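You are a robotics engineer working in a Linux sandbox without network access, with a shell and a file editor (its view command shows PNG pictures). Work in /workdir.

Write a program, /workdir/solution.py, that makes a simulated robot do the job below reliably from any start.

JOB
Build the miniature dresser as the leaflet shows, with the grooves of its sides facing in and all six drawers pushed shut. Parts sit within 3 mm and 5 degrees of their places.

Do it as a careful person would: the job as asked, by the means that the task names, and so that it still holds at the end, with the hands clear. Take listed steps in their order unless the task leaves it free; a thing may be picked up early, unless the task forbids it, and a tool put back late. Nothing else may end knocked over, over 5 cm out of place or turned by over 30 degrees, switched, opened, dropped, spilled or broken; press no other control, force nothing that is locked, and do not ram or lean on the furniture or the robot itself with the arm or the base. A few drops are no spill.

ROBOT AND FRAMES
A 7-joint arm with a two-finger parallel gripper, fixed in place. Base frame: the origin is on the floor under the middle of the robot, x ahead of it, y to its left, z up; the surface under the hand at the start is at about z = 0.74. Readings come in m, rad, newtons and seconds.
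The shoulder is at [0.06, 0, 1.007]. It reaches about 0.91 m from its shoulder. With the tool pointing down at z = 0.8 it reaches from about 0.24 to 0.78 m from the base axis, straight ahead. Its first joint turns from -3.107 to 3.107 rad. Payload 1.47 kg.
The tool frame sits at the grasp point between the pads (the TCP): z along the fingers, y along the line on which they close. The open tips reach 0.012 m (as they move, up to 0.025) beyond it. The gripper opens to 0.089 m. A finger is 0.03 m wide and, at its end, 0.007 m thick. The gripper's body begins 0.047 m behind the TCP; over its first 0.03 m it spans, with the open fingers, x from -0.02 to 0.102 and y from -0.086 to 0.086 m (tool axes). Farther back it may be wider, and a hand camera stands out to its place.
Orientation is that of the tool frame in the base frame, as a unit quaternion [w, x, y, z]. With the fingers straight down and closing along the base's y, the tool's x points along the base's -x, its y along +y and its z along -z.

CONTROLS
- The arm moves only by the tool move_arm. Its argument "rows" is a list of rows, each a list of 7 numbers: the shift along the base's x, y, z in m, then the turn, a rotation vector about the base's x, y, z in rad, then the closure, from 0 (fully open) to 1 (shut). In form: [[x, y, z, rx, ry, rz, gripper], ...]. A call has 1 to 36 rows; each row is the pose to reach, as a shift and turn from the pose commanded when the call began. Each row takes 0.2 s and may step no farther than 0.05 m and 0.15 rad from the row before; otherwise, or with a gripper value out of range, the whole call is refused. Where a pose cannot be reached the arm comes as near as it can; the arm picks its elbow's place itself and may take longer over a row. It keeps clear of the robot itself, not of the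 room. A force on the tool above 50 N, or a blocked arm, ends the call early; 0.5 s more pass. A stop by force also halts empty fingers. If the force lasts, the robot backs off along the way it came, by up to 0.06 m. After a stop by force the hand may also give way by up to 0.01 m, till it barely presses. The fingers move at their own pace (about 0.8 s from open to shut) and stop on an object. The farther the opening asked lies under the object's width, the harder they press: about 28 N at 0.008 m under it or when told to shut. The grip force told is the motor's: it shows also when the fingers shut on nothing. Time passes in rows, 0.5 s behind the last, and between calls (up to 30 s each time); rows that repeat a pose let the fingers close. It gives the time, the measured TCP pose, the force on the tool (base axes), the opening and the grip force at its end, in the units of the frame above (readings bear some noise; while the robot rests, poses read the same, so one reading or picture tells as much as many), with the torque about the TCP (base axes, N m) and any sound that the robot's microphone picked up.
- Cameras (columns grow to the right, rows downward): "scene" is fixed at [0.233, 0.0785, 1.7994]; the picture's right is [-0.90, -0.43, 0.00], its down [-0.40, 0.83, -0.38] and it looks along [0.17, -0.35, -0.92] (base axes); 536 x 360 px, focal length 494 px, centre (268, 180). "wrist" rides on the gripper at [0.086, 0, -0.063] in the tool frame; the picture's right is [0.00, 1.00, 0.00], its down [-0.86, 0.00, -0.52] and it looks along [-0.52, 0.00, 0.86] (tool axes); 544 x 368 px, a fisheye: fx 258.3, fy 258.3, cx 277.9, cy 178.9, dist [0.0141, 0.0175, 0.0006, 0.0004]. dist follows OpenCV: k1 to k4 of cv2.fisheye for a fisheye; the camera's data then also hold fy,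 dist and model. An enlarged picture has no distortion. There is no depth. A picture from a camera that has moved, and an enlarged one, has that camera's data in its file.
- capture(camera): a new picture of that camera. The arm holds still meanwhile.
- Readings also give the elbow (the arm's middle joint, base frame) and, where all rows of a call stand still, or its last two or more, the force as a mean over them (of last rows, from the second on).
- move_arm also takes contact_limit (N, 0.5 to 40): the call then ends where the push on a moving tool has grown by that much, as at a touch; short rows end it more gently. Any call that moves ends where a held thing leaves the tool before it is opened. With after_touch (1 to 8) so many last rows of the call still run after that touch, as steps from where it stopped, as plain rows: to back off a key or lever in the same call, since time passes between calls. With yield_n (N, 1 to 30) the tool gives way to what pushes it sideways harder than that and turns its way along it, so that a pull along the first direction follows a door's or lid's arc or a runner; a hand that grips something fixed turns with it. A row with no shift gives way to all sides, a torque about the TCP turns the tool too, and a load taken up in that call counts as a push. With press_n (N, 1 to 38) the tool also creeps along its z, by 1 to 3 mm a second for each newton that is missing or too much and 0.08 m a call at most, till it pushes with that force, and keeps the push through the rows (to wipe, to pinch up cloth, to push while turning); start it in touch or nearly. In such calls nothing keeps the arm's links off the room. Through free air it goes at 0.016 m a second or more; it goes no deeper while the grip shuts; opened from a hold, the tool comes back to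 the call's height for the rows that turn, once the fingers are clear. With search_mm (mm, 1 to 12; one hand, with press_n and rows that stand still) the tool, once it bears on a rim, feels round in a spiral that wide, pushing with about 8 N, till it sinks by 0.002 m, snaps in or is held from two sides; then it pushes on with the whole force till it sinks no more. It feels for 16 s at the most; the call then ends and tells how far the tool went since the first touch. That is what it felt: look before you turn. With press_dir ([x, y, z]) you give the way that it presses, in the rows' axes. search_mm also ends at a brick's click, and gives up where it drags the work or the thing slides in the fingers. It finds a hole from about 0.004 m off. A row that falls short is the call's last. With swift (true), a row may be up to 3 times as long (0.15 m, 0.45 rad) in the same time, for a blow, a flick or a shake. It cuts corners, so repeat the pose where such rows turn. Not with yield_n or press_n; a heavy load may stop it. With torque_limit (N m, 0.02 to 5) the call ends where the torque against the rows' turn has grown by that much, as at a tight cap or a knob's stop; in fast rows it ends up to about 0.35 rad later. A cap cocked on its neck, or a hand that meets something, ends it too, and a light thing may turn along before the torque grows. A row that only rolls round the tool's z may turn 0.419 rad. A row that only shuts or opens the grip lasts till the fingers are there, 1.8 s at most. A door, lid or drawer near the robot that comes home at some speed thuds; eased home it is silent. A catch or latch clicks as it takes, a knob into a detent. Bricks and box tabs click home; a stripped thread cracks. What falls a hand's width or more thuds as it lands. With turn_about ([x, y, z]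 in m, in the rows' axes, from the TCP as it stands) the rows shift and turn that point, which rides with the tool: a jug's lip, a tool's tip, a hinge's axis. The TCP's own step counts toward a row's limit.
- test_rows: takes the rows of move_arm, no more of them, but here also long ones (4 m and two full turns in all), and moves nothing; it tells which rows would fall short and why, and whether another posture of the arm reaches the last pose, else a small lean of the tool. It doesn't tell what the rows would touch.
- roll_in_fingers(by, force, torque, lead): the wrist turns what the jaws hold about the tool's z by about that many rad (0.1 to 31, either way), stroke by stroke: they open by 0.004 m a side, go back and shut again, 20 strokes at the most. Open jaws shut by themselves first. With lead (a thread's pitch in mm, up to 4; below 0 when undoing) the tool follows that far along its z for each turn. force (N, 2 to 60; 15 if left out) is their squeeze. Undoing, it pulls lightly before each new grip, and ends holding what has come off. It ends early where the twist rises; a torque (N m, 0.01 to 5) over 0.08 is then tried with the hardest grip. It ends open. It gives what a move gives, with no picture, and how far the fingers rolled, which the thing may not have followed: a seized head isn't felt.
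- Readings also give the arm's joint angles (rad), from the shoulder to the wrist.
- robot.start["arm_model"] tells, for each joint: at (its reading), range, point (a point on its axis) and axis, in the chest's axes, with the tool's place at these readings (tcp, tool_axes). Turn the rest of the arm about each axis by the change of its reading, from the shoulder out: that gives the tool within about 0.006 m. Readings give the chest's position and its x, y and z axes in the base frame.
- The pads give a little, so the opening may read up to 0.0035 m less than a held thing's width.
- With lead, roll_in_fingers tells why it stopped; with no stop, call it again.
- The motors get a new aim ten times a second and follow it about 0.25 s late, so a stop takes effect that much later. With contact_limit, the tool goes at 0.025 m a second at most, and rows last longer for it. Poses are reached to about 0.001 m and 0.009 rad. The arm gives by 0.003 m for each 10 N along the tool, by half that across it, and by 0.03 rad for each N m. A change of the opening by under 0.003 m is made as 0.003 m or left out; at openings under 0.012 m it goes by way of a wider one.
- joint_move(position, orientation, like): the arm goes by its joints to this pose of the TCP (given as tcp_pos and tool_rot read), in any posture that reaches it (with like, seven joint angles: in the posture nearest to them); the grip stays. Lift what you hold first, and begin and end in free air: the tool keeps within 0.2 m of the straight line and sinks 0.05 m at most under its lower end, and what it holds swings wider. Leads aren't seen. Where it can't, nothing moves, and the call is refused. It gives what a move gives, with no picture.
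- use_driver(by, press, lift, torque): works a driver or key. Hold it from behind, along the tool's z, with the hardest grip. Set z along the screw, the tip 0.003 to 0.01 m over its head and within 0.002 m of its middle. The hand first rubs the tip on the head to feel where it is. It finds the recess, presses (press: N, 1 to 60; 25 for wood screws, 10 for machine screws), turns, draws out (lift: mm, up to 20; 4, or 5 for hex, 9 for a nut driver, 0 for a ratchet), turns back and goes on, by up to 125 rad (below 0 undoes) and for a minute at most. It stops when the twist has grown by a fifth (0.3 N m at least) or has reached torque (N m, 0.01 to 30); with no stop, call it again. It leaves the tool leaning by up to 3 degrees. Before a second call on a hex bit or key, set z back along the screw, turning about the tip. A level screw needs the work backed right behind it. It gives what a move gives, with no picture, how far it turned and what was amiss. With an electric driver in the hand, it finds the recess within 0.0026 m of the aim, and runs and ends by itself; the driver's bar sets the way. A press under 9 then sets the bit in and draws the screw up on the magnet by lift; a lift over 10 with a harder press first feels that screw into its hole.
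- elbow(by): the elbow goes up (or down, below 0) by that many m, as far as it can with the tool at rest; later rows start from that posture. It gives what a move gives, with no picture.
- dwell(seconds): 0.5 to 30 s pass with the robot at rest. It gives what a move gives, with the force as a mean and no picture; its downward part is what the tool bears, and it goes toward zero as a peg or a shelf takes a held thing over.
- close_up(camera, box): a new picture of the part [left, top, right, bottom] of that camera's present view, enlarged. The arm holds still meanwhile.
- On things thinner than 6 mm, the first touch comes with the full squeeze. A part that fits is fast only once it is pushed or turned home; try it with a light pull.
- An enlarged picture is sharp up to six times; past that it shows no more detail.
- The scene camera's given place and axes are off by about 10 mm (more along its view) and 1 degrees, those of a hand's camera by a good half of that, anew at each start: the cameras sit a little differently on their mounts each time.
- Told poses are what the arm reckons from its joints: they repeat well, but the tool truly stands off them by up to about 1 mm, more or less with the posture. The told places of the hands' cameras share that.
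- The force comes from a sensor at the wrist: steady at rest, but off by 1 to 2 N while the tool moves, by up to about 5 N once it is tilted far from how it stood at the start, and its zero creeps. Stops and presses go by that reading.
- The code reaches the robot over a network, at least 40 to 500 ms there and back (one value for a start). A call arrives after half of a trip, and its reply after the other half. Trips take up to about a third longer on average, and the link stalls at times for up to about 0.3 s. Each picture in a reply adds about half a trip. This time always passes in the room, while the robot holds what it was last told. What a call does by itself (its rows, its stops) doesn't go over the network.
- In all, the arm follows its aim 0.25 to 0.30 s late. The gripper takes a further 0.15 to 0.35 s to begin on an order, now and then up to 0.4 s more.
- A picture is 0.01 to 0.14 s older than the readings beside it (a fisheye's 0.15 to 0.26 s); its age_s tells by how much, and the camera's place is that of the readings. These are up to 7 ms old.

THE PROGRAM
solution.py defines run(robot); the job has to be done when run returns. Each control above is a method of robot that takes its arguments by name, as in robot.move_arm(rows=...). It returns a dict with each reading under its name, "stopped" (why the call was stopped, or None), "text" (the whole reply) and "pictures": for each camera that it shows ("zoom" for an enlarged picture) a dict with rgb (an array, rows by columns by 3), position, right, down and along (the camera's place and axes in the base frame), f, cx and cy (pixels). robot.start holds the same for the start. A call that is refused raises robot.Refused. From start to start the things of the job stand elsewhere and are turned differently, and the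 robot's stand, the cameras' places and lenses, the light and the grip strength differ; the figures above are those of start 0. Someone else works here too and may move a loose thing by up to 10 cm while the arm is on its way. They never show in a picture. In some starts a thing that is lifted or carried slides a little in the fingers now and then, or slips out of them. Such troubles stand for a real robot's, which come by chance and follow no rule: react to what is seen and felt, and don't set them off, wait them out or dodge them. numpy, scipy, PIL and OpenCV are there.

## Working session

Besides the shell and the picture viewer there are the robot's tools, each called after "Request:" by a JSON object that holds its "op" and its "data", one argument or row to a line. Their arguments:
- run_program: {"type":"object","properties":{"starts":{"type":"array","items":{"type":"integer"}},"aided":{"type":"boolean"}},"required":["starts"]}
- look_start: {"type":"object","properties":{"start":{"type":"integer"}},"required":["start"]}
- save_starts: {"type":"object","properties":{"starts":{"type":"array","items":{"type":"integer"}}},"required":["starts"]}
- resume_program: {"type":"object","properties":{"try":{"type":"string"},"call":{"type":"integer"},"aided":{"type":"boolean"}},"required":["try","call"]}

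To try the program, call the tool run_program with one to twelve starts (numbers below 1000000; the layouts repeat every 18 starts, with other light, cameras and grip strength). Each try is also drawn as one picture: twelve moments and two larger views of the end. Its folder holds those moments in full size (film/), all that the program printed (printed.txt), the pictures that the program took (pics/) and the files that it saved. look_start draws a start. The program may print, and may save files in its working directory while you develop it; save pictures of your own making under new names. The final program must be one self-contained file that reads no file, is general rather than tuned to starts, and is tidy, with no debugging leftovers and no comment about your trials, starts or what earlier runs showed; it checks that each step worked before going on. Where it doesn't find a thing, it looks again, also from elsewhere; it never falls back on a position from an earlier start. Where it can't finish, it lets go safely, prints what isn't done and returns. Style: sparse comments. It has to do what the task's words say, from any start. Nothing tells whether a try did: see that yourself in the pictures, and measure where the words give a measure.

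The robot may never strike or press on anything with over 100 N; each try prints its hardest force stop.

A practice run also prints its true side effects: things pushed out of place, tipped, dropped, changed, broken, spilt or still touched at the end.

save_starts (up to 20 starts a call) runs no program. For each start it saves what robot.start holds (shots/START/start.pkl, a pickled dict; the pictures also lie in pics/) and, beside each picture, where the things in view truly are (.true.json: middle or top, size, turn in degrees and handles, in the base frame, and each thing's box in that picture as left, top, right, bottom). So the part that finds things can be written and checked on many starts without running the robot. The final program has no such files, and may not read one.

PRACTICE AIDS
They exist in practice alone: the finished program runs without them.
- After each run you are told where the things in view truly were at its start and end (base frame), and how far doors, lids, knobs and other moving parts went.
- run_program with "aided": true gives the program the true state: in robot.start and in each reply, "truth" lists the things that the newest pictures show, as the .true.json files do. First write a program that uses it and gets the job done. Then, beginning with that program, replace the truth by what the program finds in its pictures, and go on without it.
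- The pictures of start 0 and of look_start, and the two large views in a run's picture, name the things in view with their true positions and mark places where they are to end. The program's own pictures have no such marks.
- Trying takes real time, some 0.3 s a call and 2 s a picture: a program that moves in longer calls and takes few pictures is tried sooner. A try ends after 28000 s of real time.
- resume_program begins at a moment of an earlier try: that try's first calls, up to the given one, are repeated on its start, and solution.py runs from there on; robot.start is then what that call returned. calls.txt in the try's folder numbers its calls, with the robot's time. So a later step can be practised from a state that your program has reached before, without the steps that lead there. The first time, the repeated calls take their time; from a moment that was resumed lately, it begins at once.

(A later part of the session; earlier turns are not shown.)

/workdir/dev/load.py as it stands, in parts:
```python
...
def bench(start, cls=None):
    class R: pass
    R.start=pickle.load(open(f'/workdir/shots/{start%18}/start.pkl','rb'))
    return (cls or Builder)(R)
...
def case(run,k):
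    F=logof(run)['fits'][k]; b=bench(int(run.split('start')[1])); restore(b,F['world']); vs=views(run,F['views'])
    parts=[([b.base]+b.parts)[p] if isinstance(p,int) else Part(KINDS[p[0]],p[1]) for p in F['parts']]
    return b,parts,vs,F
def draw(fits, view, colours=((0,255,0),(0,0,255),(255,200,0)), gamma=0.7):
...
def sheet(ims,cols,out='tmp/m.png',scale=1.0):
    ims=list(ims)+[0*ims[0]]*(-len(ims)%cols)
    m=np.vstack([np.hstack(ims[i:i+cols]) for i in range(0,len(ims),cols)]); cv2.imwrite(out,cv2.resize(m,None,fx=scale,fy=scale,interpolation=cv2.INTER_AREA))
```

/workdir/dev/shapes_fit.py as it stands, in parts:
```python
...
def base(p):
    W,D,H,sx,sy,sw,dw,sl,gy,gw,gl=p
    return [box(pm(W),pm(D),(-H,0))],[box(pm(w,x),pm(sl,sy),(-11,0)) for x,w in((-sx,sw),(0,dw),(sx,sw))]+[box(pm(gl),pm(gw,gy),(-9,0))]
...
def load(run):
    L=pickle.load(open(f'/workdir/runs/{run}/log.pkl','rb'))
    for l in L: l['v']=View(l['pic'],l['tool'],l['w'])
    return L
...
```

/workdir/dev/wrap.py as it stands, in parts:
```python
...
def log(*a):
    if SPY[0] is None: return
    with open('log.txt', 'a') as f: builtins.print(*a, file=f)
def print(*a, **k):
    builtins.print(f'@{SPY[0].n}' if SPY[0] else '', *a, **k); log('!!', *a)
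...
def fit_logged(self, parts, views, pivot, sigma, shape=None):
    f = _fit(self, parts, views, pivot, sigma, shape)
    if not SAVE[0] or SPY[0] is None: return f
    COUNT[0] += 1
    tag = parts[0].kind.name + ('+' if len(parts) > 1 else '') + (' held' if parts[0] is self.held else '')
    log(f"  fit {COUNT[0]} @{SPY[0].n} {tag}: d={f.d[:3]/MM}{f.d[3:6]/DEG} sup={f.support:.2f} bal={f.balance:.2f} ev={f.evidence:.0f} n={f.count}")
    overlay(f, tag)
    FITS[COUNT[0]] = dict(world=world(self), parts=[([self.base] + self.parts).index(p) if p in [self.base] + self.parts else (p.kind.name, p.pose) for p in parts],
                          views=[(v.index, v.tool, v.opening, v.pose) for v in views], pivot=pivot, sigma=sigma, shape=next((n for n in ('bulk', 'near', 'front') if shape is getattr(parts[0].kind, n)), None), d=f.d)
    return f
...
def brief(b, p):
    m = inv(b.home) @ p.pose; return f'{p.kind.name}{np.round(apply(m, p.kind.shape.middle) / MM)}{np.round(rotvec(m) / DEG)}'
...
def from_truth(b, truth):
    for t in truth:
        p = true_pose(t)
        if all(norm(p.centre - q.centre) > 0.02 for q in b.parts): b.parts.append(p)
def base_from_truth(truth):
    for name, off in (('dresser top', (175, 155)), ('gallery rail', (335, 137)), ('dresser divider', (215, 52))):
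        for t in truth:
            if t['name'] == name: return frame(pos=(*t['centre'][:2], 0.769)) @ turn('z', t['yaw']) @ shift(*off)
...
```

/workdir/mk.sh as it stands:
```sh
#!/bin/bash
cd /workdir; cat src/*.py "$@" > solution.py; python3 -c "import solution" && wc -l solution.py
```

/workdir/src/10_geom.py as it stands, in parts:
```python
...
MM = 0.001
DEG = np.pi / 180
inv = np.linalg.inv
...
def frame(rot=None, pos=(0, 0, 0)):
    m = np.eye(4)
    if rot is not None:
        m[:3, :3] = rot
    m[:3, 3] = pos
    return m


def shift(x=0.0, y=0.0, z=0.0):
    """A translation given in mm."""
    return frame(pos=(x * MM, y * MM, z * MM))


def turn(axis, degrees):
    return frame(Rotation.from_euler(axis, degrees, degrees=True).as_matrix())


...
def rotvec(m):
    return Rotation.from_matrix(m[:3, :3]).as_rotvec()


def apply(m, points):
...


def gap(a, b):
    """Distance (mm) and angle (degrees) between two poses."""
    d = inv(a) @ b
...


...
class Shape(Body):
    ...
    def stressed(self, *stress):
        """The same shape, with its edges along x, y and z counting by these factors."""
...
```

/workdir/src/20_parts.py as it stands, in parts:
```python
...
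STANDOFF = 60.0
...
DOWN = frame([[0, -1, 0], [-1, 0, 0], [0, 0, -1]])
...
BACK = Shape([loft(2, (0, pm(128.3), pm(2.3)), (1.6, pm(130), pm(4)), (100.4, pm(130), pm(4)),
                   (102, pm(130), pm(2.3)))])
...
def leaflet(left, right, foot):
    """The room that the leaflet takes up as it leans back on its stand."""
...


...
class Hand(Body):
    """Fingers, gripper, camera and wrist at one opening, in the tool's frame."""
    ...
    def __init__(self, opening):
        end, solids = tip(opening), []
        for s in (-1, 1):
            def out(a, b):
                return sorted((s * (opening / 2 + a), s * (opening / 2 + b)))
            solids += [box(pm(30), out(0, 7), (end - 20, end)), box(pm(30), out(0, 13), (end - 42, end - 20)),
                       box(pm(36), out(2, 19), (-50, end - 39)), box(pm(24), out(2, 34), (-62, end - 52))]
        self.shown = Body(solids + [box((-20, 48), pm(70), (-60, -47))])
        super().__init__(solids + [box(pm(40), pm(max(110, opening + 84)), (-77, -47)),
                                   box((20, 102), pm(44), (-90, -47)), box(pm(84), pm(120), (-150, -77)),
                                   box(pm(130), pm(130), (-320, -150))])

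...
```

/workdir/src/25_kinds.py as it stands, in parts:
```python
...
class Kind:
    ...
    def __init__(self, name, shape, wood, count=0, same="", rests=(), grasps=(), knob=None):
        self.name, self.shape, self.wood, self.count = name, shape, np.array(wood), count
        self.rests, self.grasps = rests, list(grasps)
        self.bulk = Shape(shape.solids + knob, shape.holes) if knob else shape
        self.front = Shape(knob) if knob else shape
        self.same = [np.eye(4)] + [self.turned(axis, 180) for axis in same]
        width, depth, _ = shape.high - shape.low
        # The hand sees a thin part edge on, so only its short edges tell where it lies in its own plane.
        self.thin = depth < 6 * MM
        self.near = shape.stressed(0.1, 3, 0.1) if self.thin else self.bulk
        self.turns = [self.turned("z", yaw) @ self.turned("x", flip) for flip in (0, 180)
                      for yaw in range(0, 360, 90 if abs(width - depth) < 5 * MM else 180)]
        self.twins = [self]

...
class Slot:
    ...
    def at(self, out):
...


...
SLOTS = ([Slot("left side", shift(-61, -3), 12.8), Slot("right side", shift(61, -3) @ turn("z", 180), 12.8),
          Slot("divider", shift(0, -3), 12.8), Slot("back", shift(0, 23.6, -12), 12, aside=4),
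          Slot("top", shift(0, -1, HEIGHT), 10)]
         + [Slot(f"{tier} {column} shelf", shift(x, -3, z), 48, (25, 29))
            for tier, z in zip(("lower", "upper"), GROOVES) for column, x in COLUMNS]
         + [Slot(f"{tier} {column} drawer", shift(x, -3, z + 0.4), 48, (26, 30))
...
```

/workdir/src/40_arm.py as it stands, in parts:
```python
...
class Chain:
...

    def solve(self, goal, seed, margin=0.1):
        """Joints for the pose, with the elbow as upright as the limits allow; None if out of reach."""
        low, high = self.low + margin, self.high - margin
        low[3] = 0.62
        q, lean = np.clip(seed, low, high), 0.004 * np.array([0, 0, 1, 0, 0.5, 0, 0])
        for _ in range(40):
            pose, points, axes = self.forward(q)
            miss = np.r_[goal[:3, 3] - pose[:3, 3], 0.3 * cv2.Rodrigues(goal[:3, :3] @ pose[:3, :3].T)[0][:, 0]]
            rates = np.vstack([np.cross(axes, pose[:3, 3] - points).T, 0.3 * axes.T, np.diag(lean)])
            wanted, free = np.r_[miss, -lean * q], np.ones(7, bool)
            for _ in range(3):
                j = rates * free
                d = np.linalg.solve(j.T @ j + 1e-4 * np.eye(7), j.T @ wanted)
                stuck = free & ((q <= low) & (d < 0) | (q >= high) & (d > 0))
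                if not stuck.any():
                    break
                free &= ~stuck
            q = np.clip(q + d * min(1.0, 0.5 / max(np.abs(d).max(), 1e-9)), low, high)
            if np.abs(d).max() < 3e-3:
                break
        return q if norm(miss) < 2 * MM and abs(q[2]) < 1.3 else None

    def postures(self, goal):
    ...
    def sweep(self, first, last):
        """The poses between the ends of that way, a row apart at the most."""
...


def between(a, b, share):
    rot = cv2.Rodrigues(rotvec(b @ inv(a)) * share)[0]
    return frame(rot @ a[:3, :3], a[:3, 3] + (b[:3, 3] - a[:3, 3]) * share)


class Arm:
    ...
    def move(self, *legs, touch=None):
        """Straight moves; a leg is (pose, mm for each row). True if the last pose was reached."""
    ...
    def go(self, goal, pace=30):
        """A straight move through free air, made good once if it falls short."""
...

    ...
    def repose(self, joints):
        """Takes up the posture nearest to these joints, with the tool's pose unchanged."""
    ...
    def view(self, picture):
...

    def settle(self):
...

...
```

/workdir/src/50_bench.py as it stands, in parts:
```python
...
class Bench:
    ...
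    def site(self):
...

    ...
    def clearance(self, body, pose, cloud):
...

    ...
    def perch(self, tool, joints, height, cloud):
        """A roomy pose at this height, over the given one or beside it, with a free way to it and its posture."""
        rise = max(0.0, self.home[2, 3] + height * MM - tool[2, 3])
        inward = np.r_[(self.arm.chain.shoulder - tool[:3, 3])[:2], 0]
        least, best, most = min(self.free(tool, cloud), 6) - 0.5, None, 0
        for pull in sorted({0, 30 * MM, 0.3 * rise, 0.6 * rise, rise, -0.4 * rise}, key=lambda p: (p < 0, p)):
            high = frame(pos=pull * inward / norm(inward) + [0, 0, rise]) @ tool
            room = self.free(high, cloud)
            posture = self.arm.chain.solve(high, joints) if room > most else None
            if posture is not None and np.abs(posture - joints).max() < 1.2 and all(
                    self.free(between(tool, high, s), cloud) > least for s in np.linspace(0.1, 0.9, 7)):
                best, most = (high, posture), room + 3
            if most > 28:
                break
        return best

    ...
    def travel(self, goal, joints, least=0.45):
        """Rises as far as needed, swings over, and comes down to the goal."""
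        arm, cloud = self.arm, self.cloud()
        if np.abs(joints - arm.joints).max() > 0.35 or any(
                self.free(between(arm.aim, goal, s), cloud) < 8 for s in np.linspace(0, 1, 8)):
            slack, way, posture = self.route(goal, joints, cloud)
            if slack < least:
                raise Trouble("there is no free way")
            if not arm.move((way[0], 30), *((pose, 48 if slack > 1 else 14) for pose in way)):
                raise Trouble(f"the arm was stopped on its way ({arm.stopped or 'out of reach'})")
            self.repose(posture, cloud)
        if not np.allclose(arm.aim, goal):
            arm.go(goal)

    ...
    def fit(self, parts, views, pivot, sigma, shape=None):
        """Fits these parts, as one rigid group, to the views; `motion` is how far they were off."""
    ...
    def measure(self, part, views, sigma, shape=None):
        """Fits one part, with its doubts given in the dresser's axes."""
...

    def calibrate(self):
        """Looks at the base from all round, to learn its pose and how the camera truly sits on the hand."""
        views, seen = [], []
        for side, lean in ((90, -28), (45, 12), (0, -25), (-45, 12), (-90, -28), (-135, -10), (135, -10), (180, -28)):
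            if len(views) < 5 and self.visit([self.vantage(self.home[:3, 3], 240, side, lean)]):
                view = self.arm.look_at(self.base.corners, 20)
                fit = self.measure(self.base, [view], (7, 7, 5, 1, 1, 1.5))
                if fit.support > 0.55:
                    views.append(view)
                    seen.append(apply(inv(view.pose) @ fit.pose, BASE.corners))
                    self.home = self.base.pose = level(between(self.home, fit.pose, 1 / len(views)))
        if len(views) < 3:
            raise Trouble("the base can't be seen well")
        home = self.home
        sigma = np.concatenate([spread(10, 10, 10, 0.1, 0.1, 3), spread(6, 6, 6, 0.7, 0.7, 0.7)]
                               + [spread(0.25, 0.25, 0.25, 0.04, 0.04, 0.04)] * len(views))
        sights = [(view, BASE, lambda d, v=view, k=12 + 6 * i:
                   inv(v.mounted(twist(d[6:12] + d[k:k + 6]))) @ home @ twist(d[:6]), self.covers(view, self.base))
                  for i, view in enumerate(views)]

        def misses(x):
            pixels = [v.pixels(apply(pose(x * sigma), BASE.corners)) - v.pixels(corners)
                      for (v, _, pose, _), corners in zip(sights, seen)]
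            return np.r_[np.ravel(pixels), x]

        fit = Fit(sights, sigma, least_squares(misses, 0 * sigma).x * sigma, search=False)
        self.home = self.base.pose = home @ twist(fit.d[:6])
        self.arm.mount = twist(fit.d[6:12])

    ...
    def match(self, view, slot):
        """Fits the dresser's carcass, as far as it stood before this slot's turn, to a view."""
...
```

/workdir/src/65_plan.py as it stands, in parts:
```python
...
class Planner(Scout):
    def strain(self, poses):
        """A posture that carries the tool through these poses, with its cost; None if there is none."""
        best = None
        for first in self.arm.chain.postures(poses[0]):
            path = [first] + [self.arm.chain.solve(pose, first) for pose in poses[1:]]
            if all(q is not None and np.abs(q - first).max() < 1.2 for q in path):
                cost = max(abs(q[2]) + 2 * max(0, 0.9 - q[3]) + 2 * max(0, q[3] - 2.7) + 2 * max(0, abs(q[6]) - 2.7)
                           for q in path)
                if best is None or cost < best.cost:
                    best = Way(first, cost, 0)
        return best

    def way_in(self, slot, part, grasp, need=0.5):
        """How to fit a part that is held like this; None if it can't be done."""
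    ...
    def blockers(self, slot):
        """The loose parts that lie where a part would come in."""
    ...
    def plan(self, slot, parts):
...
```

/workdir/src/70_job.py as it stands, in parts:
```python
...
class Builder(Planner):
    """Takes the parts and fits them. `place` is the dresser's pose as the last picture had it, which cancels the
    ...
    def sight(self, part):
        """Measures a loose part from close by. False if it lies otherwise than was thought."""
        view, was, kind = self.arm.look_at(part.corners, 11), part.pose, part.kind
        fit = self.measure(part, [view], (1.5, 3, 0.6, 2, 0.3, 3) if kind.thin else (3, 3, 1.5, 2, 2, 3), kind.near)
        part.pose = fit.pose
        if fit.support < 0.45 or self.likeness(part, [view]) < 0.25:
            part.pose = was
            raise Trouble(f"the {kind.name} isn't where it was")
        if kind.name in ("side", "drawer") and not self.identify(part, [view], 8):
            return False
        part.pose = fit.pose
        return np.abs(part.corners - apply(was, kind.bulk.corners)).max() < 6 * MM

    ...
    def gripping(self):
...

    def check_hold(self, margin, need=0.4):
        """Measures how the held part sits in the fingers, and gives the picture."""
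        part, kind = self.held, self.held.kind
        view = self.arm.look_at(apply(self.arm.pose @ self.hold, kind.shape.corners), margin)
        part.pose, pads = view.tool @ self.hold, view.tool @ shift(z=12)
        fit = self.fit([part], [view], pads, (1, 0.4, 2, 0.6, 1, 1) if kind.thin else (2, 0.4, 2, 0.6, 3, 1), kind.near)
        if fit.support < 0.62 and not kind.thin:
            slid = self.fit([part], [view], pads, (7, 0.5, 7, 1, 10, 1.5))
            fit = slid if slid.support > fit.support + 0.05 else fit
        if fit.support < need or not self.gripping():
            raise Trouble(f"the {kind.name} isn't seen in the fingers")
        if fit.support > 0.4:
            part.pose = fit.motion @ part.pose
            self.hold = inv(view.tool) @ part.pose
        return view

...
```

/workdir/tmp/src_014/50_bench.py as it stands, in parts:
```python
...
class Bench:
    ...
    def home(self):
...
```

```bash
cd /workdir && cat > tmp/k11.py <<'EOF'
from dev.load import *
i=0
truth=sum((json.load(open(f'/workdir/shots/{i}/pics/000_{c}.true.json'))['things'] for c in ('scene','wrist')),[])
b=bench(i); b.home=b.base.pose=base_from_truth(truth); from_truth(b,truth); b.leaflet=leaflet(-260,235,112)
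for slot in SLOTS[:6]:
    ps=[p for p in b.loose if p.kind is slot.kind]; pick=b.plan(slot,ps); pick.part.slot=slot; pick.part.pose=b.home@slot.seat
slot=SLOTS[6]
print([brief(b,p) for p in b.loose], b.blockers(slot))
ps=[p for p in b.loose if p.kind is slot.kind]
for p in ps:
    picks=list(b.picks(p,slot.kind.grasps))
    print(brief(b,p),[(round(k.cost,1),bool(b.strain([k.tool @ shift(z=-STANDOFF), k.tool, shift(z=25) @ k.tool])),bool(b.way_in(slot,p,k.grasp))) for k in picks])
ims=[]
for run in ('014_start36','014_start49','014_start40'):
    k=[int(l.split()[1]) for l in open('runs/'+run+'/log.txt') if 'back held' in l][0]
    b,parts,vs,F=case(run,k); p=parts[0]
    f=b.fit([p],vs,F['pivot'],(2,0.4,2,0.6,3,1)); g=b.fit([p],vs,F['pivot'],(1,0.4,2,0.6,1,1),p.kind.near)
    ims.append(draw([f,g],vs[0]))
sheet(ims,3)
EOF
python3 tmp/k11.py
```

```text
 ['rail[-336. -137.   -6.][ 0.  0. -0.]', 'shelf[ 215. -157.   -9.][ 0.  0. -0.]', 'shelf[ 294. -157.   -9.][ 0.  0. -0.]', 'shelf[ 374. -157.   -9.][ 0.  0. -0.]', 'drawer[211.  73.  -7.][ 0.  0. -4.]', 'drawer[ 300. -235.   -9.][  -0.   -0. -175.]', 'drawer[382.  47.  -7.][  0.   0. 150.]', 'drawer[-138.   13.   -7.][  0.   0. -89.]', 'drawer[234. -54.  -7.][  0.   0. -15.]', 'drawer[407. -71.  -7.][ 0.  0. 50.]'] []
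 shelf[ 215. -157.   -9.][ 0.  0. -0.] [(np.float64(0.2), True, False), (np.float64(0.4), True, False), (np.float64(1.0), True, False), (np.float64(1.0), True, False), (np.float64(0.2), True, False), (np.float64(0.4), True, False), (np.float64(1.0), True, False), (np.float64(1.0), True, False)]
 shelf[ 294. -157.   -9.][ 0.  0. -0.] [(np.float64(0.2), True, False), (np.float64(0.4), True, False), (np.float64(1.0), True, False), (np.float64(1.0), True, False), (np.float64(0.2), True, False), (np.float64(0.4), True, False), (np.float64(1.0), True, False), (np.float64(1.0), True, False)]
 shelf[ 374. -157.   -9.][ 0.  0. -0.] [(np.float64(0.2), True, False), (np.float64(0.4), True, False), (np.float64(1.0), True, False), (np.float64(1.0), True, False), (np.float64(0.2), True, False), (np.float64(0.4), True, False), (np.float64(1.0), True, False), (np.float64(1.0), True, False)]
```

View /workdir/tmp/m.png

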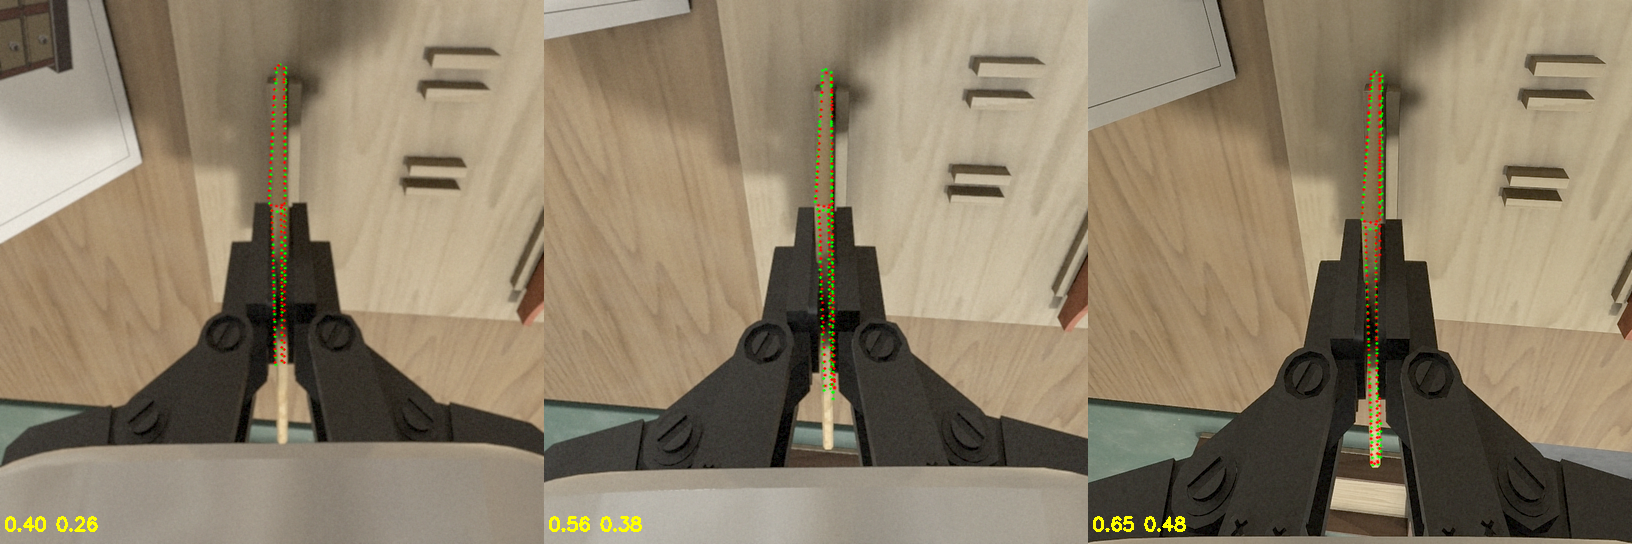

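```bash
cd /workdir && cat > tmp/k12.py <<'EOF'
from dev.load import *
for run,py in (('014_start36',442),('014_start49',468),('014_start40',538)):
    k=[int(l.split()[1]) for l in open('runs/'+run+'/log.txt') if 'back held' in l][0]
    b,parts,vs,F=case(run,k); v=vs[0]; C=inv(v.tool)@v.pose
    r=C[:3,:3]@np.r_[(np.array([282,py])-v.centre)/v.f,1]
    print([np.round((C[:3,3]+r*(z*MM-C[2,3])/r[2])/MM,1) for z in (-47,-55,-60)], C[:3,3]/MM)
i=0
truth=sum((json.load(open(f'/workdir/shots/{i}/pics/000_{c}.true.json'))['things'] for c in ('scene','wrist')),[])
b=bench(i); b.home=b.base.pose=base_from_truth(truth); from_truth(b,truth); b.leaflet=leaflet(-260,235,112)
for slot in SLOTS[:6]:
    ps=[p for p in b.loose if p.kind is slot.kind]; pick=b.plan(slot,ps); pick.part.slot=slot; pick.part.pose=b.home@slot.seat
slot=SLOTS[6]; part=[p for p in b.loose if p.kind is slot.kind][0]
for g in slot.kind.grasps:
    cloud=b.cloud(part); first=b.site@slot.approach@g.pose
    for stop in (17,25,29):
        last=b.site@slot.at(stop)@g.pose
        print(stop,[round(b.clearance(Hand.at(g.width+8),between(first,last,s),cloud),1) for s in (0,.5,1)],[q.round(2) for q in b.arm.chain.postures(first)],b.strain([first,last,shift(z=25)@first]) is not None)
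EOF
python3 tmp/k12.py
```

```text
 [array([ 27. ,   0.9, -47. ]), array([ 48. ,   0.9, -55. ]), array([ 61.1,   0.9, -60. ])] [ 95.84   0.84 -73.22]
 [array([ 27.3,   0.7, -47. ]), array([ 51.7,   1. , -55. ]), array([ 67. ,   1.1, -60. ])] [ 90.12   1.39 -67.6 ]
 [array([ 25.9,   1.1, -47. ]), array([ 62.8,   1.8, -55. ]), array([ 85.9,   2.3, -60. ])] [ 90.67   2.4  -61.05]
 17 [30.0, np.float64(21.7), np.float64(1.6)] [array([-0.27, -0.09, -0.46,  2.7 , -0.15,  0.35, -2.95]), array([-1.75, -0.17,  1.09,  2.7 ,  0.36,  0.37,  2.95])] False
 25 [30.0, np.float64(24.9), np.float64(8.5)] [array([-0.27, -0.09, -0.46,  2.7 , -0.15,  0.35, -2.95]), array([-1.75, -0.17,  1.09,  2.7 ,  0.36,  0.37,  2.95])] False
 29 [30.0, np.float64(26.9), np.float64(12.2)] [array([-0.27, -0.09, -0.46,  2.7 , -0.15,  0.35, -2.95]), array([-1.75, -0.17,  1.09,  2.7 ,  0.36,  0.37,  2.95])] False
 17 [30.0, np.float64(23.1), np.float64(1.2)] [array([ 0.07, -0.08, -0.8 ,  2.64, -0.15,  0.46, -2.95]), array([-1.94, -0.18,  1.28,  2.63,  0.35,  0.48,  2.95])] False
 25 [30.0, np.float64(26.6), np.float64(8.7)] [array([ 0.07, -0.08, -0.8 ,  2.64, -0.15,  0.46, -2.95]), array([-1.94, -0.18,  1.28,  2.63,  0.35,  0.48,  2.95])] False
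 29 [30.0, np.float64(28.6), np.float64(12.6)] [array([ 0.07, -0.08, -0.8 ,  2.64, -0.15,  0.46, -2.95]), array([-1.94, -0.18,  1.28,  2.63,  0.35,  0.48,  2.95])] False
 17 [30.0, np.float64(20.5), np.float64(1.2)] [array([-0.52, -0.11, -0.22,  2.76, -0.15,  0.24, -2.95]), array([-1.56, -0.16,  0.93,  2.76,  0.37,  0.26,  2.95])] True
 25 [30.0, np.float64(23.5), np.float64(7.9)] [array([-0.52, -0.11, -0.22,  2.76, -0.15,  0.24, -2.95]), array([-1.56, -0.16,  0.93,  2.76,  0.37,  0.26,  2.95])] False
 29 [30.0, np.float64(25.4), np.float64(11.2)] [array([-0.52, -0.11, -0.22,  2.76, -0.15,  0.24, -2.95]), array([-1.56, -0.16,  0.93,  2.76,  0.37,  0.26,  2.95])] False
 17 [np.float64(24.0), np.float64(18.0), np.float64(-5.0)] [] False
 25 [np.float64(24.0), np.float64(22.0), np.float64(3.0)] [] False
 29 [np.float64(24.0), np.float64(23.0), np.float64(7.0)] [] False
```

```bash
cd /workdir && sed -i 's/box((-20, 48), pm(70), (-60, -47))/box((-20, 29), pm(70), (-60, -47))/' src/20_parts.py && ./mk.sh dev/wrap.py && cat > tmp/k12.py <<'EOF'
from dev.load import *
i=0
truth=sum((json.load(open(f'/workdir/shots/{i}/pics/000_{c}.true.json'))['things'] for c in ('scene','wrist')),[])
b=bench(i); b.home=b.base.pose=base_from_truth(truth); from_truth(b,truth); b.leaflet=leaflet(-260,235,112)
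ch=b.arm.chain; print(ch.low,ch.high, apply(inv(b.home),ch.shoulder)/MM)
slot=SLOTS[6]
for g in slot.kind.grasps[:3]:
    first=b.site@slot.approach@g.pose; last=b.site@slot.at(25)@g.pose
    for q in ch.postures(first):
        print(q,ch.solve(last,q),ch.solve(shift(z=25)@first,q))
    print(ch.postures(last))
EOF
python3 tmp/k12.py; grep -n "== lower right shelf" -A32 runs/014_start36/log.txt | grep -v "fit " | cut -c1-200 | sed 's/ F=\[[^]]*\]//' | tail -20
```

```text
1813 solution.py
 [-3.05 -2.02 -3.05 -0.05 -3.05 -1.66 -3.05] [3.05 2.06 3.05 3.16 3.05 3.11 3.05] [  56.94 -474.6   238.1 ]
 [-0.27 -0.09 -0.46  2.7  -0.15  0.35 -2.95] [-1.71  0.06  0.98  2.57 -0.16  0.37 -2.95] [-0.4  -0.17 -0.33  2.69 -0.15  0.45 -2.95]
 [-1.75 -0.17  1.09  2.7   0.36  0.37  2.95] None [-1.52 -0.24  0.86  2.68  0.36  0.47  2.95]
 [array([-1.71,  0.06,  0.98,  2.57, -0.16,  0.37, -2.95])]
 [ 0.07 -0.08 -0.8   2.64 -0.15  0.46 -2.95] None [-0.21 -0.15 -0.52  2.62 -0.16  0.55 -2.95]
 [-1.94 -0.18  1.28  2.63  0.35  0.48  2.95] None [-1.69 -0.23  1.01  2.62  0.35  0.57  2.95]
 [array([-1.63,  0.09,  0.89,  2.51, -0.16,  0.48, -2.95])]
 [-0.52 -0.11 -0.22  2.76 -0.15  0.24 -2.95] None [-0.54 -0.19 -0.19  2.75 -0.15  0.34 -2.95]
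 [-1.56 -0.16  0.93  2.76  0.37  0.26  2.95] None [-1.37 -0.24  0.73  2.74  0.37  0.36  2.95]
 []
302-  [257] move_arm rows=1 lim=None t=444.1 p=[ 202.8 -364.4  835.4] w=72.0 q=[-0.98  0.1  -0.17  2.3  -0.09  0.96 -0.31] 
304-  [260] move_arm rows=11 lim=6.0 t=448.7 p=[ 193.  -355.3  776.6] w=72.0 q=[-1.07  0.22 -0.11  2.37 -0.09  0.8  -0.32] 
305-  [261] move_arm rows=1 lim=None t=450.1 p=[ 192.8 -355.1  776.5] w=57.1 q=[-1.07  0.22 -0.11  2.37 -0.09  0.79 -0.32] 
306-  [262] move_arm rows=5 lim=None t=451.7 p=[ 192.4 -354.9  801. ] w=57.1 q=[-1.06  0.15 -0.11  2.36 -0.09  0.87 -0.32] 
308-  [265] move_arm rows=25 lim=None t=459.1 p=[ 319.4 -282.6  927.3] w=57.1 q=[-0.65 -0.35 -0.15  2.55 -0.14  0.8  -2.41] 
309-  [266] move_arm rows=5 lim=None t=460.8 p=[ 348.6 -251.2  928. ] w=57.1 q=[-0.52 -0.42 -0.19  2.63 -0.15  0.68 -2.95] 
310-  [267] move_arm rows=4 lim=None t=462.2 p=[ 348.4 -251.   814.4] w=57.1 q=[-0.5  -0.1  -0.24  2.76 -0.16  0.24 -2.94] 
313-  [270] move_arm rows=5 lim=6.0 t=465.5 p=[ 359.1 -261.   814.4] w=57.1 q=[-0.48 -0.06 -0.24  2.71 -0.12  0.25 -2.97] 
316-  [273] move_arm rows=1 lim=6.0 t=467.9 p=[ 359.1 -261.   814.4] w=57.1 q=[-0.48 -0.06 -0.24  2.71 -0.12  0.25 -2.97] 
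317-  [274] move_arm rows=20 lim=7.0 t=472.6 p=[ 382.6 -284.7  814.5] w=57.1 q=[-0.47  0.04 -0.24  2.6  -0.04  0.27 -3.04] 
319-  pushed in: out 17.75 stop 17
320-  [277] move_arm rows=1 lim=None t=475.3 p=[ 382.5 -284.6  814.5] w=65.5 q=[-0.47  0.04 -0.24  2.6  -0.04  0.27 -3.04] 
321-  [278] move_arm rows=4 lim=None t=476.7 p=[ 363.  -266.   814.4] w=65.5 q=[-0.48 -0.04 -0.25  2.69 -0.11  0.25 -2.99] 
322-  [279] move_arm rows=1 lim=None t=478.1 p=[ 364.2 -266.   815.1] w=21.6 q=[-0.48 -0.04 -0.25  2.68 -0.11  0.26 -2.98] 
323-  [280] move_arm rows=2 lim=None t=479.2 p=[ 368.2 -270.2  816. ] w=21.6 q=[-0.47 -0.01 -0.25  2.62 -0.04  0.36 -3.04] 
324-  [281] move_arm rows=12 lim=9.0 t=482.2 p=[ 383.7 -285.3  816.3] w=21.6 q=[-0.47  0.05 -0.25  2.54  0.    0.38 -3.07] 
325-  [282] move_arm rows=5 lim=None t=483.8 p=[ 363.4 -264.9  846.5] w=21.6 q=[-0.47 -0.12 -0.25  2.62 -0.09  0.46 -3.  ] 
326-   OFF [-0.1   1.54  0.32] 0.4478494228306144
327-  [283] move_arm rows=1 lim=None t=484.7 p=[ 363.1 -266.1  846.2] w=21.6 q=[-0.47 -0.12 -0.25  2.62 -0.09  0.46 -3.  ] 
328-  [284] move_arm rows=1 lim=None t=486.3 p=[ 364.1 -266.4  846.4] w=72.0 q=[-0.47 -0.11 -0.25  2.61 -0.08  0.47 -3.01] 
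```

```bash
cd /workdir && cat > tmp/k13.py <<'EOF'
from dev.load import *
for i in range(18):
    truth=sum((json.load(open(f'/workdir/shots/{i}/pics/000_{c}.true.json'))['things'] for c in ('scene','wrist')),[])
    b=bench(i); h=base_from_truth(truth); print(i,np.round(apply(inv(h),b.arm.chain.shoulder)/MM),end='; ')
EOF
python3 tmp/k13.py; cat > tmp/e.py <<'EOF'
def _prep(b): pass
Builder.prepare = _prep
Builder.withdraw = lambda b: None
def main(b):
    arm = b.arm; ch = arm.chain; b.home = b.base.pose = shift(0, 0, 769); b.leaflet = leaflet(-10, 10, 2000)
    sh = ch.shoulder
    arm.go(shift(z=30) @ arm.aim)
    for r, lean, side in ((370, 12, 0.0), (400, 18, 0.0), (340, 12, 0.0), (440, 12, 0.0), (370, 12, 10.0)):
        def T(d): return frame(pos=(sh[0], sh[1], 0.90)) @ turn('z', -90) @ shift(side, r + d, 0) @ DOWN @ turn('y', -lean)
        qs = ch.postures(T(0)); print(r, lean, side, qs)
        if not qs: continue
        q = min(qs, key=lambda q: q[6]) 
        for p in ch.sweep(arm.joints, q): pass
        arm.move(*((p, 48) for p in ch.sweep(arm.joints, q)), (T(0), 30)); arm.repose(q)
        for d in (0, 15, 30, 45, 60, 0):
            ok = arm.move((T(d), 2.5), touch=9); arm.settle()
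            print('  ', d, ok, np.round(gap(T(d), arm.pose), 2), arm.joints, SPY[0].clock)
EOF
./mk.sh dev/wrap.py tmp/e.py
```

```text
 0 [  57. -475.  238.];  1 [ 143. -574.  238.];  2 [ 200. -407.  238.];  3 [ 242. -524.  238.];  4 [ 100. -407.  238.];  5 [ 143. -575.  238.];  6 [  92. -575.  238.];  7 [  50. -407.  238.];  8 [  92. -625.  238.];  9 [ 142. -575.  238.];  10 [  92. -524.  238.];  11 [ 143. -574.  238.];  12 [ 143. -525.  238.];  13 [  50. -407.  238.];  14 [  92. -575.  238.];  15 [  43. -625.  238.];  16 [  50. -407.  238.];  17 [ 143. -525.  238.]; 1830 solution.py
```

Request:
{"op": "run_program", "data": {
  "starts": [0],
  "aided": true
}}

```text
start 0: the program ran to its end; ended at 132 s after 73 calls; force stops 0; side effects: none; picture: runs/015_start0/film.png
truly, at the start (base frame, m): dresser side middle [0.506, -0.152, 0.805], turned -135.0 degrees; dresser divider middle [0.552, -0.106, 0.805], turned -135.0 degrees; dresser side middle [0.597, -0.06, 0.805], turned 45.0 degrees; dresser back middle [0.652, -0.129, 0.8], turned -135.0 degrees; dresser top middle [0.45, -0.062, 0.762], turned -135.0 degrees; gallery rail middle [0.576, 0.039, 0.763], turned -135.0 degrees; drawer shelf middle [0.23, -0.279, 0.76], turned -135.0 degrees; drawer shelf middle [0.173, -0.336, 0.76], turned -135.0 degrees; drawer shelf middle [0.117, -0.392, 0.76], turned -135.0 degrees; drawer shelf middle [0.06, -0.449, 0.76], turned -135.0 degrees; miniature drawer middle [0.336, -0.493, 0.762], turned -139.0 degrees; miniature drawer middle [0.061, -0.344, 0.76], turned 50.0 degrees; miniature drawer middle [0.2, -0.603, 0.762], turned 15.0 degrees; miniature drawer middle [0.545, -0.204, 0.762], turned 136.0 degrees; miniature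 drawer middle [0.23, -0.419, 0.762], turned -150.0 degrees; miniature drawer middle [0.094, -0.533, 0.762], turned -85.0 degrees
truly, at the end (base frame, m): dresser side middle [0.506, -0.152, 0.805], turned -135.0 degrees; dresser divider middle [0.552, -0.106, 0.805], turned -135.0 degrees; dresser side middle [0.597, -0.06, 0.805], turned 45.0 degrees; dresser back middle [0.652, -0.129, 0.8], turned -135.0 degrees; dresser top middle [0.45, -0.062, 0.762], turned -135.0 degrees; gallery rail middle [0.576, 0.039, 0.763], turned -135.0 degrees; drawer shelf middle [0.23, -0.279, 0.76], turned -135.0 degrees; drawer shelf middle [0.173, -0.336, 0.76], turned -135.0 degrees; drawer shelf middle [0.117, -0.392, 0.76], turned -135.0 degrees; drawer shelf middle [0.06, -0.449, 0.76], turned -135.0 degrees; miniature drawer middle [0.336, -0.493, 0.762], turned -139.0 degrees; miniature drawer middle [0.061, -0.344, 0.76], turned 50.0 degrees; miniature drawer middle [0.2, -0.603, 0.762], turned 15.0 degrees; miniature drawer middle [0.545, -0.204, 0.762], turned 136.0 degrees; miniature drawer middle [0.23, -0.419, 0.762], turned -150.0 degrees; miniature drawer middle [0.094, -0.533, 0.762], turned -85.0 degrees
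 2.95])]
@21    0 True [0.61 0.23] [ 0.38 -0.35 -0.41  2.68 -0.28  0.48 -2.94] 39.7
@23    15 True [0.25 0.23] [ 0.41 -0.29 -0.43  2.63 -0.25  0.47 -2.96] 42.9
@25    30 True [0.72 0.23] [ 0.43 -0.24 -0.44  2.59 -0.21  0.47 -2.98] 46.0
@27    45 True [0.45 0.23] [ 0.45 -0.18 -0.46  2.54 -0.17  0.46 -3.02] 49.3
@29    60 True [0.21 0.23] [ 0.47 -0.13 -0.47  2.49 -0.12  0.46 -3.05] 52.4
@31    0 True [0.71 0.23] [ 0.39 -0.35 -0.41  2.68 -0.28  0.48 -2.94] 59.2
@31 340 12 0.0 [array([ 0.29, -0.53, -0.31,  2.78, -0.25,  0.67, -2.95]), array([-0.29, -0.53,  0.31,  2.78,  0.25,  0.67,  2.95])]
@35    0 True [0.4  0.24] [ 0.33 -0.53 -0.35  2.78 -0.28  0.68 -2.93] 63.6
@37    15 True [0.67 0.24] [ 0.34 -0.47 -0.36  2.74 -0.27  0.66 -2.94] 67.0
@39    30 True [0.73 0.17] [ 0.36 -0.41 -0.38  2.69 -0.25  0.64 -2.95] 70.2
@41    45 True [0.52 0.17] [ 0.38 -0.35 -0.39  2.64 -0.23  0.63 -2.97] 73.3
@43    60 True [0.41 0.17] [ 0.4  -0.3  -0.4   2.6  -0.2   0.62 -2.99] 76.5
@45    0 True [0.37 0.17] [ 0.33 -0.54 -0.35  2.78 -0.29  0.68 -2.92] 83.2
@45 440 12 0.0 [array([ 0.83, -0.2 , -0.82,  2.46, -0.25,  0.62, -2.95]), array([-0.83, -0.2 ,  0.82,  2.46,  0.25,  0.62,  2.95])]
@49    0 True [0.47 0.12] [ 0.81 -0.19 -0.81  2.46 -0.24  0.62 -2.96] 88.3
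@51    15 True [0.54 0.12] [ 0.83 -0.13 -0.83  2.41 -0.17  0.61 -3.02] 91.4
@53    30 True [0.43 0.12] [ 0.99 -0.07 -0.99  2.36 -0.11  0.62 -3.06] 94.6
@55    45 True [1.   0.12] [ 1.62 -0.07 -1.62  2.31 -0.13  0.63 -3.05] 97.8
@57    60 True [0.85 0.12] [ 1.8  -0.25 -1.77  2.24 -0.4   0.68 -2.85] 100.9
@59    0 True [0.37 0.12] [ 1.26 -0.41 -1.24  2.43 -0.61  0.72 -2.69] 107.7
@59 370 12 10.0 [array([-0.33, -0.4 ,  0.31,  2.69,  0.21,  0.64,  2.95]), array([ 0.41, -0.42, -0.45,  2.68, -0.29,  0.65, -2.95])]
@63    0 True [0.1  0.26] [ 0.41 -0.43 -0.46  2.69 -0.3   0.65 -2.95] 112.8
@65    15 True [0.61 0.26] [ 0.44 -0.37 -0.48  2.64 -0.28  0.63 -2.96] 115.9
@67    30 True [0.37 0.26] [ 0.46 -0.31 -0.5   2.59 -0.24  0.62 -2.99] 119.0
@69    45 True [0.64 0.26] [ 0.48 -0.26 -0.51  2.55 -0.21  0.61 -3.01] 122.2
@71    60 True [0.33 0.26] [ 0.5  -0.2  -0.53  2.5  -0.17  0.61 -3.04] 125.3
@73    0 True [0.51 0.26] [ 0.42 -0.42 -0.46  2.68 -0.3   0.65 -2.94] 132.1
@73 Not done: left side, right side, divider, back, top, lower left shelf, lower right shelf, upper left shelf, upper right shelf, bottom left drawer, bottom right drawer, middle left drawer, middle right drawer, upper left drawer, upper right drawer, rail.
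@73 t 132.1
```

```bash
cd /workdir && python3 - <<'EOF'
from tmp.sub import sub
p='src/40_arm.py'
sub(p,'''    def solve(self, goal, seed, margin=0.1):
        """Joints for the pose, with the elbow as upright as the limits allow; None if out of reach."""
        low, high = self.low + margin, self.high - margin
        low[3] = 0.62
''','''    def solve(self, goal, seed):
        """Joints for the pose, with the elbow as upright as the limits allow; None if out of reach."""
        low, high = self.low + 0.1, self.high - 0.1
        # The arm bridges the small gap in its wrist's roll by itself, with a swing of the elbow.
        low[3], low[6], high[6] = 0.62, -3.19, 3.19
''')
sub(p,'''def between(a, b, share):''','''def apart(a, b):
    """How much two postures differ, leaving aside turns of two joints that cancel each other."""
    d = a - b
    return np.abs([d[0] + d[2], d[1], d[3], d[5], d[4] + d[6]]).max()


def between(a, b, share):''')
p='src/50_bench.py'
sub(p,'np.abs(posture - joints).max() < 1.2 and all(','apart(posture, joints) < 1.2 and all(')
sub(p,'if np.abs(joints - arm.joints).max() > 0.35 or any(','if apart(joints, arm.joints) > 0.35 or any(')
p='src/65_plan.py'
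sub(p,'np.abs(q - first).max() < 1.2 for q in path','apart(q, first) < 1.2 for q in path')
sub(p,'''                cost = max(abs(q[2]) + 2 * max(0, 0.9 - q[3]) + 2 * max(0, q[3] - 2.7) + 2 * max(0, abs(q[6]) - 2.7)
                           for q in path)
''','''                cost = 0.15 * apart(first, self.arm.joints) + max(
                    abs(q[2]) + 2 * max(0, 0.9 - q[3]) + 2 * max(0, q[3] - 2.7) + 2 * max(0, abs(q[6]) - 2.7) for q in path)
''')
EOF
./mk.sh dev/wrap.py; python3 dev/plan_test.py 0 2 7 15 | cut -c1-600; cat > tmp/k4.py <<'EOF'
from dev.load import *
cases=[]
for run in sorted(glob.glob('runs/014_*')):
    ks=[]; last=None
    for l in open(run+'/log.txt'):
        if l.startswith('  take'): ks=[]; ok=True
        if 'lim=7' in l: ok=False
        if 'back held' in l and ok and l.split()[2]!=last:
            last=l.split()[2]; ks.append(int(l.split()[1])); cases.append((run[5:],ks[0],ks[-1]))
data=[]
for run,k0,k in cases:
    b,parts,vs,F=case(run,k0); h=inv(vs[0].tool)@parts[0].pose
    b,parts,vs,F=case(run,k); data.append((run,k0,k,b,parts[0],vs[0],h))
C=np.array([[s*65,0,z] for s in (-1,1) for z in (0,102)])*MM
near=BACK.stressed(0.1,3,0.1); mid=BACK.stressed(0.3,3,0.3)
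for name,stages in (('one',[((1,0.4,2,0.6,1,1),near)]),('mid',[((1,0.4,2,0.6,1,1),mid)]),('two',[((.1,0.5,.1,0.6,.1,1),BACK),((1,0.1,2,0.1,1,.1),near)]),('two b',[((1,0.4,2,0.6,1,1),near),((.1,0.5,.1,0.6,.1,1),BACK)])):
    print(name)
    for slide in (0,3):
        E=[];S=[]
        for run,k0,k,b,p,v,h in data:
            p.pose=v.tool@shift(z=-slide)@h
            for sig,shape in stages:
                f=b.fit([p],[v],v.tool@shift(z=12),sig,shape); p.pose=f.motion@p.pose
            h2=inv(v.tool)@p.pose
            T=apply(h,C); i=np.argmax(T[:,0]+T[:,2]); e=(apply(h2,C[i])-T[i])/MM
            E.append([*e,rotvec(h2@inv(h))[1]/DEG]); S.append(f.support)
        E=np.array(E); print('  slide',slide,'x',np.round(E[:,0],1),'\n     y',np.round(E[:,1],1),'\n     rms',np.sqrt((E**2).mean(0)),'max',np.abs(E).max(0),'sup',np.round([min(S),np.mean(S)],2))
print([(r[-2:],k) for r,_,k,*_ in data])
EOF
python3 tmp/k4.py
```

```text
1820 solution.py
 0 16 si0.3 si0.3 di0.3 ba0.3 to1.2 sh1.3 sh1.8 sh1.5 sh1.9 dr1.0 dr1.9 dr1.4 dr2.1 dr1.8 dr2.6 ra0.6 10s
 2 16 si0.4 si0.4 di0.4 ba0.3 to1.2 sh1.4 sh1.6 sh1.5 sh1.6 dr1.4 dr1.8 dr1.6 dr2.6 dr2.4 MOVE drawer[138.  53.  -7.][  0.   0. -61.] -> drawer[328.  58.  -7.][ 0.  0. 30.] dr1.2 ra0.6 11s
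 7 16 si0.4 si0.4 di0.4 ba0.4 to1.3 sh1.7 sh2.2 sh2.0 sh2.2 dr1.7 dr2.2 dr1.7 dr2.5 dr2.1 dr2.6 ra0.6 10s
 15 16 si0.3 si0.3 di0.3 ba1.2 to1.1 sh1.1 sh1.4 sh1.2 sh1.5 dr0.8 dr2.3 MOVE drawer[168.  50.  -7.][  -0.   -0. -174.] -> drawer[ -12. -168.   -7.][  0.   0. -60.] dr0.8 MOVE drawer[123. -62.  -7.][  0.   0. -88.] -> drawer[  18. -168.   -7.][  0.   0. -60.] dr1.1 MOVE drawer[346.  87.  -7.][ -0.  -0. -99.] -> drawer[  18. -168.   -7.][  0.   0. -60.] dr0.8 MOVE drawer[392. -20.  -7.][ 0.  0. 81.] -> drawer[  18. -168.   -7.][  0.   0. -60.] dr1.1 ra0.6 17s
 one
   slide 0 x [ 0.5 -0.1  0.   0.2  0.   0.   0.5  0.1  0.1 -0.  -0.4  0.2  0.3 -0.   0.4  0.5 -0.4  0.2  0.1 -0.3  0.2  0.4] 
     y [ 0.2 -0.1  0.3  0.3  0.5  0.5  0.2  0.1 -0.1  0.2 -0.3 -0.2 -0.5 -0.5 -0.3 -0.5 -0.1 -0.1 -0.2 -0.2 -0.2 -0.2] 
     rms [0.28 0.29 0.88 0.3 ] max [0.55 0.53 1.84 0.67] sup [0.18 0.5 ]
   slide 3 x [ 0.5  0.8  0.3  0.7  0.3  0.3 -0.3  0.5  0.3  1.4  0.3  0.5  2.2  0.2  0.6  0.8  0.6  0.5  0.4  0.4  0.5  0.7] 
     y [ 0.1  0.1  0.3  0.3  0.4  0.4  0.2  0.1 -0.1  0.2 -0.3 -0.2 -0.4 -0.5 -0.3 -0.5 -0.1 -0.  -0.2 -0.1 -0.1 -0.2] 
     rms [0.74 0.27 1.68 0.34] max [2.18 0.52 2.9  0.92] sup [0.13 0.5 ]
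 mid
   slide 0 x [ 0.6  0.5 -0.6  0.2 -0.3  0.1  0.5  0.2  0.1 -0.   0.   0.2  0.3 -0.6  0.4  0.6 -0.4  0.2  0.1  0.2  0.2  1.9] 
     y [ 0.7  1.1  0.8  0.9  0.8  0.6  0.2  0.2 -0.2  0.2 -0.4 -0.2 -0.6 -0.7 -0.4 -0.7 -0.   0.  -0.2 -0.2 -0.2 -0.1] 
     rms [0.52 0.53 0.96 0.39] max [1.85 1.14 1.89 0.92] sup [0.32 0.56]
   slide 3 x [ 0.3  0.8  0.3  0.6  0.3  0.3 -0.3  0.5  0.7  0.3  0.3  0.5  2.2  1.1  0.7  0.8  0.5  0.5  0.9  0.4  0.5  0.7] 
     y [ 0.6  1.1  0.8  0.9  0.7  0.6  0.2  0.1 -0.1  0.2 -0.3 -0.2 -0.6 -0.7 -0.3 -0.7 -0.1  0.  -0.2 -0.1 -0.1 -0.2] 
     rms [0.73 0.51 1.85 0.34] max [2.18 1.07 3.64 0.93] sup [0.33 0.56]
 two
   slide 0 x [ 0.5  0.5  0.  -0.4  0.1  0.1  0.5  0.1  0.1 -0.  -0.4  0.2  0.3 -0.6  0.4  0.5 -0.4  0.2  0.1  0.2  0.2  0.4] 
     y [ 0.6  1.   0.7  1.2  0.9  0.7  0.2  0.1 -0.2  0.1 -0.4 -0.3 -0.8 -0.8 -0.4 -0.8 -0.   0.1 -0.2 -0.2 -0.2 -0.2] 
     rms [0.33 0.58 0.94 0.33] max [0.64 1.21 1.93 0.67] sup [0.48 0.6 ]
   slide 3 x [ 0.2  0.8  0.3 -1.4  0.3  0.3 -0.3  0.   0.3  0.3  0.3  0.5  0.6  0.9  0.6  0.8  0.6  0.5  0.4  0.5  0.5  0.7] 
     y [ 0.6  1.   0.7  1.2  0.9  0.7  0.2  0.2 -0.2  0.1 -0.4 -0.3 -0.7 -0.8 -0.4 -0.9 -0.  -0.  -0.2 -0.2 -0.3 -0.3] 
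     rms [0.57 0.57 1.9  0.35] max [1.37 1.16 3.02 1.12] sup [0.48 0.6 ]
 two b
   slide 0 x [ 0.5 -0.1  0.   0.2  0.1  0.   0.5  0.1  0.1 -0.  -0.4  0.2  0.3 -0.   0.4  0.6 -0.4  0.2  0.1 -0.3  0.2  0.4] 
     y [ 0.6  1.   0.7  1.2  0.9  0.7  0.2  0.1 -0.2  0.1 -0.5 -0.3 -0.8 -0.8 -0.4 -0.8 -0.   0.  -0.2 -0.2 -0.2 -0.2] 
     rms [0.28 0.58 0.88 0.31] max [0.55 1.22 1.84 0.67] sup [0.48 0.6 ]
   slide 3 x [ 0.5  0.8  0.3  0.7  0.3  0.3 -0.3  0.5  0.3  1.4  0.3  0.5  2.2  0.2  0.7  0.8  0.6  0.5  0.4  0.4  0.5  0.7] 
     y [ 0.6  1.   0.7  1.2  0.9  0.7  0.2  0.2 -0.2  0.2 -0.4 -0.3 -0.8 -0.8 -0.4 -0.9 -0.   0.1 -0.2 -0.2 -0.1 -0.2] 
     rms [0.74 0.58 1.68 0.34] max [2.19 1.22 2.9  0.92] sup [0.49 0.6 ]
 [('36', 36), ('36', 38), ('36', 41), ('40', 49), ('40', 50), ('40', 52), ('44', 36), ('44', 39), ('44', 41), ('44', 44), ('46', 44), ('46', 45), ('46', 47), ('49', 37), ('49', 39), ('49', 42), ('49', 77), ('49', 79), ('49', 82), ('51', 36), ('51', 38), ('51', 40)]
```

```bash
cd /workdir && python3 - <<'EOF'
from tmp.sub import sub
p='src/25_kinds.py'
sub(p,'''        # The hand sees a thin part edge on, so only its short edges tell where it lies in its own plane.
        self.thin = depth < 6 * MM
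        self.near = shape.stressed(0.1, 3, 0.1) if self.thin else self.bulk
''','''        self.thin = depth < 6 * MM
''')
p='src/50_bench.py'
sub(p,'''    def calibrate(self):''','''    def study(self, part, view, pivot, sigma):
        """Fits one part to a view from the hand.

        A thin part is then seen edge on: its long edges fix its plane, and its short ones its place within that.
        """
        was, within = part.pose, np.array([True, False, True, False, True, False])
        if part.kind.thin:
            part.pose = self.fit([part], [view], pivot, np.where(within, 0.1, sigma)).motion @ was
            fit = self.fit([part], [view], pivot, np.where(within, sigma, 0.1), part.kind.shape.stressed(0.1, 3, 0.1))
        else:
            fit = self.fit([part], [view], pivot, sigma)
        fit.pose, part.pose = fit.motion @ part.pose, was
        return fit

    def calibrate(self):''')
p='src/70_job.py'
sub(p,'''        fit = self.measure(part, [view], (1.5, 3, 0.6, 2, 0.3, 3) if kind.thin else (3, 3, 1.5, 2, 2, 3), kind.near)
''','''        sigma = (1.5, 3, 0.6, 2, 0.3, 3) if kind.thin else (3, 3, 1.5, 2, 2, 3)
        fit = self.study(part, view, frame(self.site[:3, :3], part.centre), sigma)
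''')
sub(p,'''        fit = self.fit([part], [view], pads, (1, 0.4, 2, 0.6, 1, 1) if kind.thin else (2, 0.4, 2, 0.6, 3, 1), kind.near)
''','''        fit = self.study(part, view, pads, (1, 0.5, 2, 0.6, 1, 1) if kind.thin else (2, 0.4, 2, 0.6, 3, 1))
''')
sub(p,'''slid = self.fit([part], [view], pads, (7''','''slid = self.study(part, view, pads, (7''')
sub(p,'''        if fit.support < need or not self.gripping():''','''        if fit.support < need or not self.gripping():''')
sub(p,'''        if fit.support > 0.4:
            part.pose = fit.motion @ part.pose
            self.hold = inv(view.tool) @ part.pose
''','''        if fit.support > 0.35:
            part.pose, self.hold = fit.pose, inv(view.tool) @ fit.pose
''')
sub(p,'need=0.4','need=0.35')
sub('dev/wrap.py',"('bulk', 'near', 'front')","('bulk', 'front')")
EOF
./mk.sh dev/wrap.py
```

```text
1832 solution.py
```

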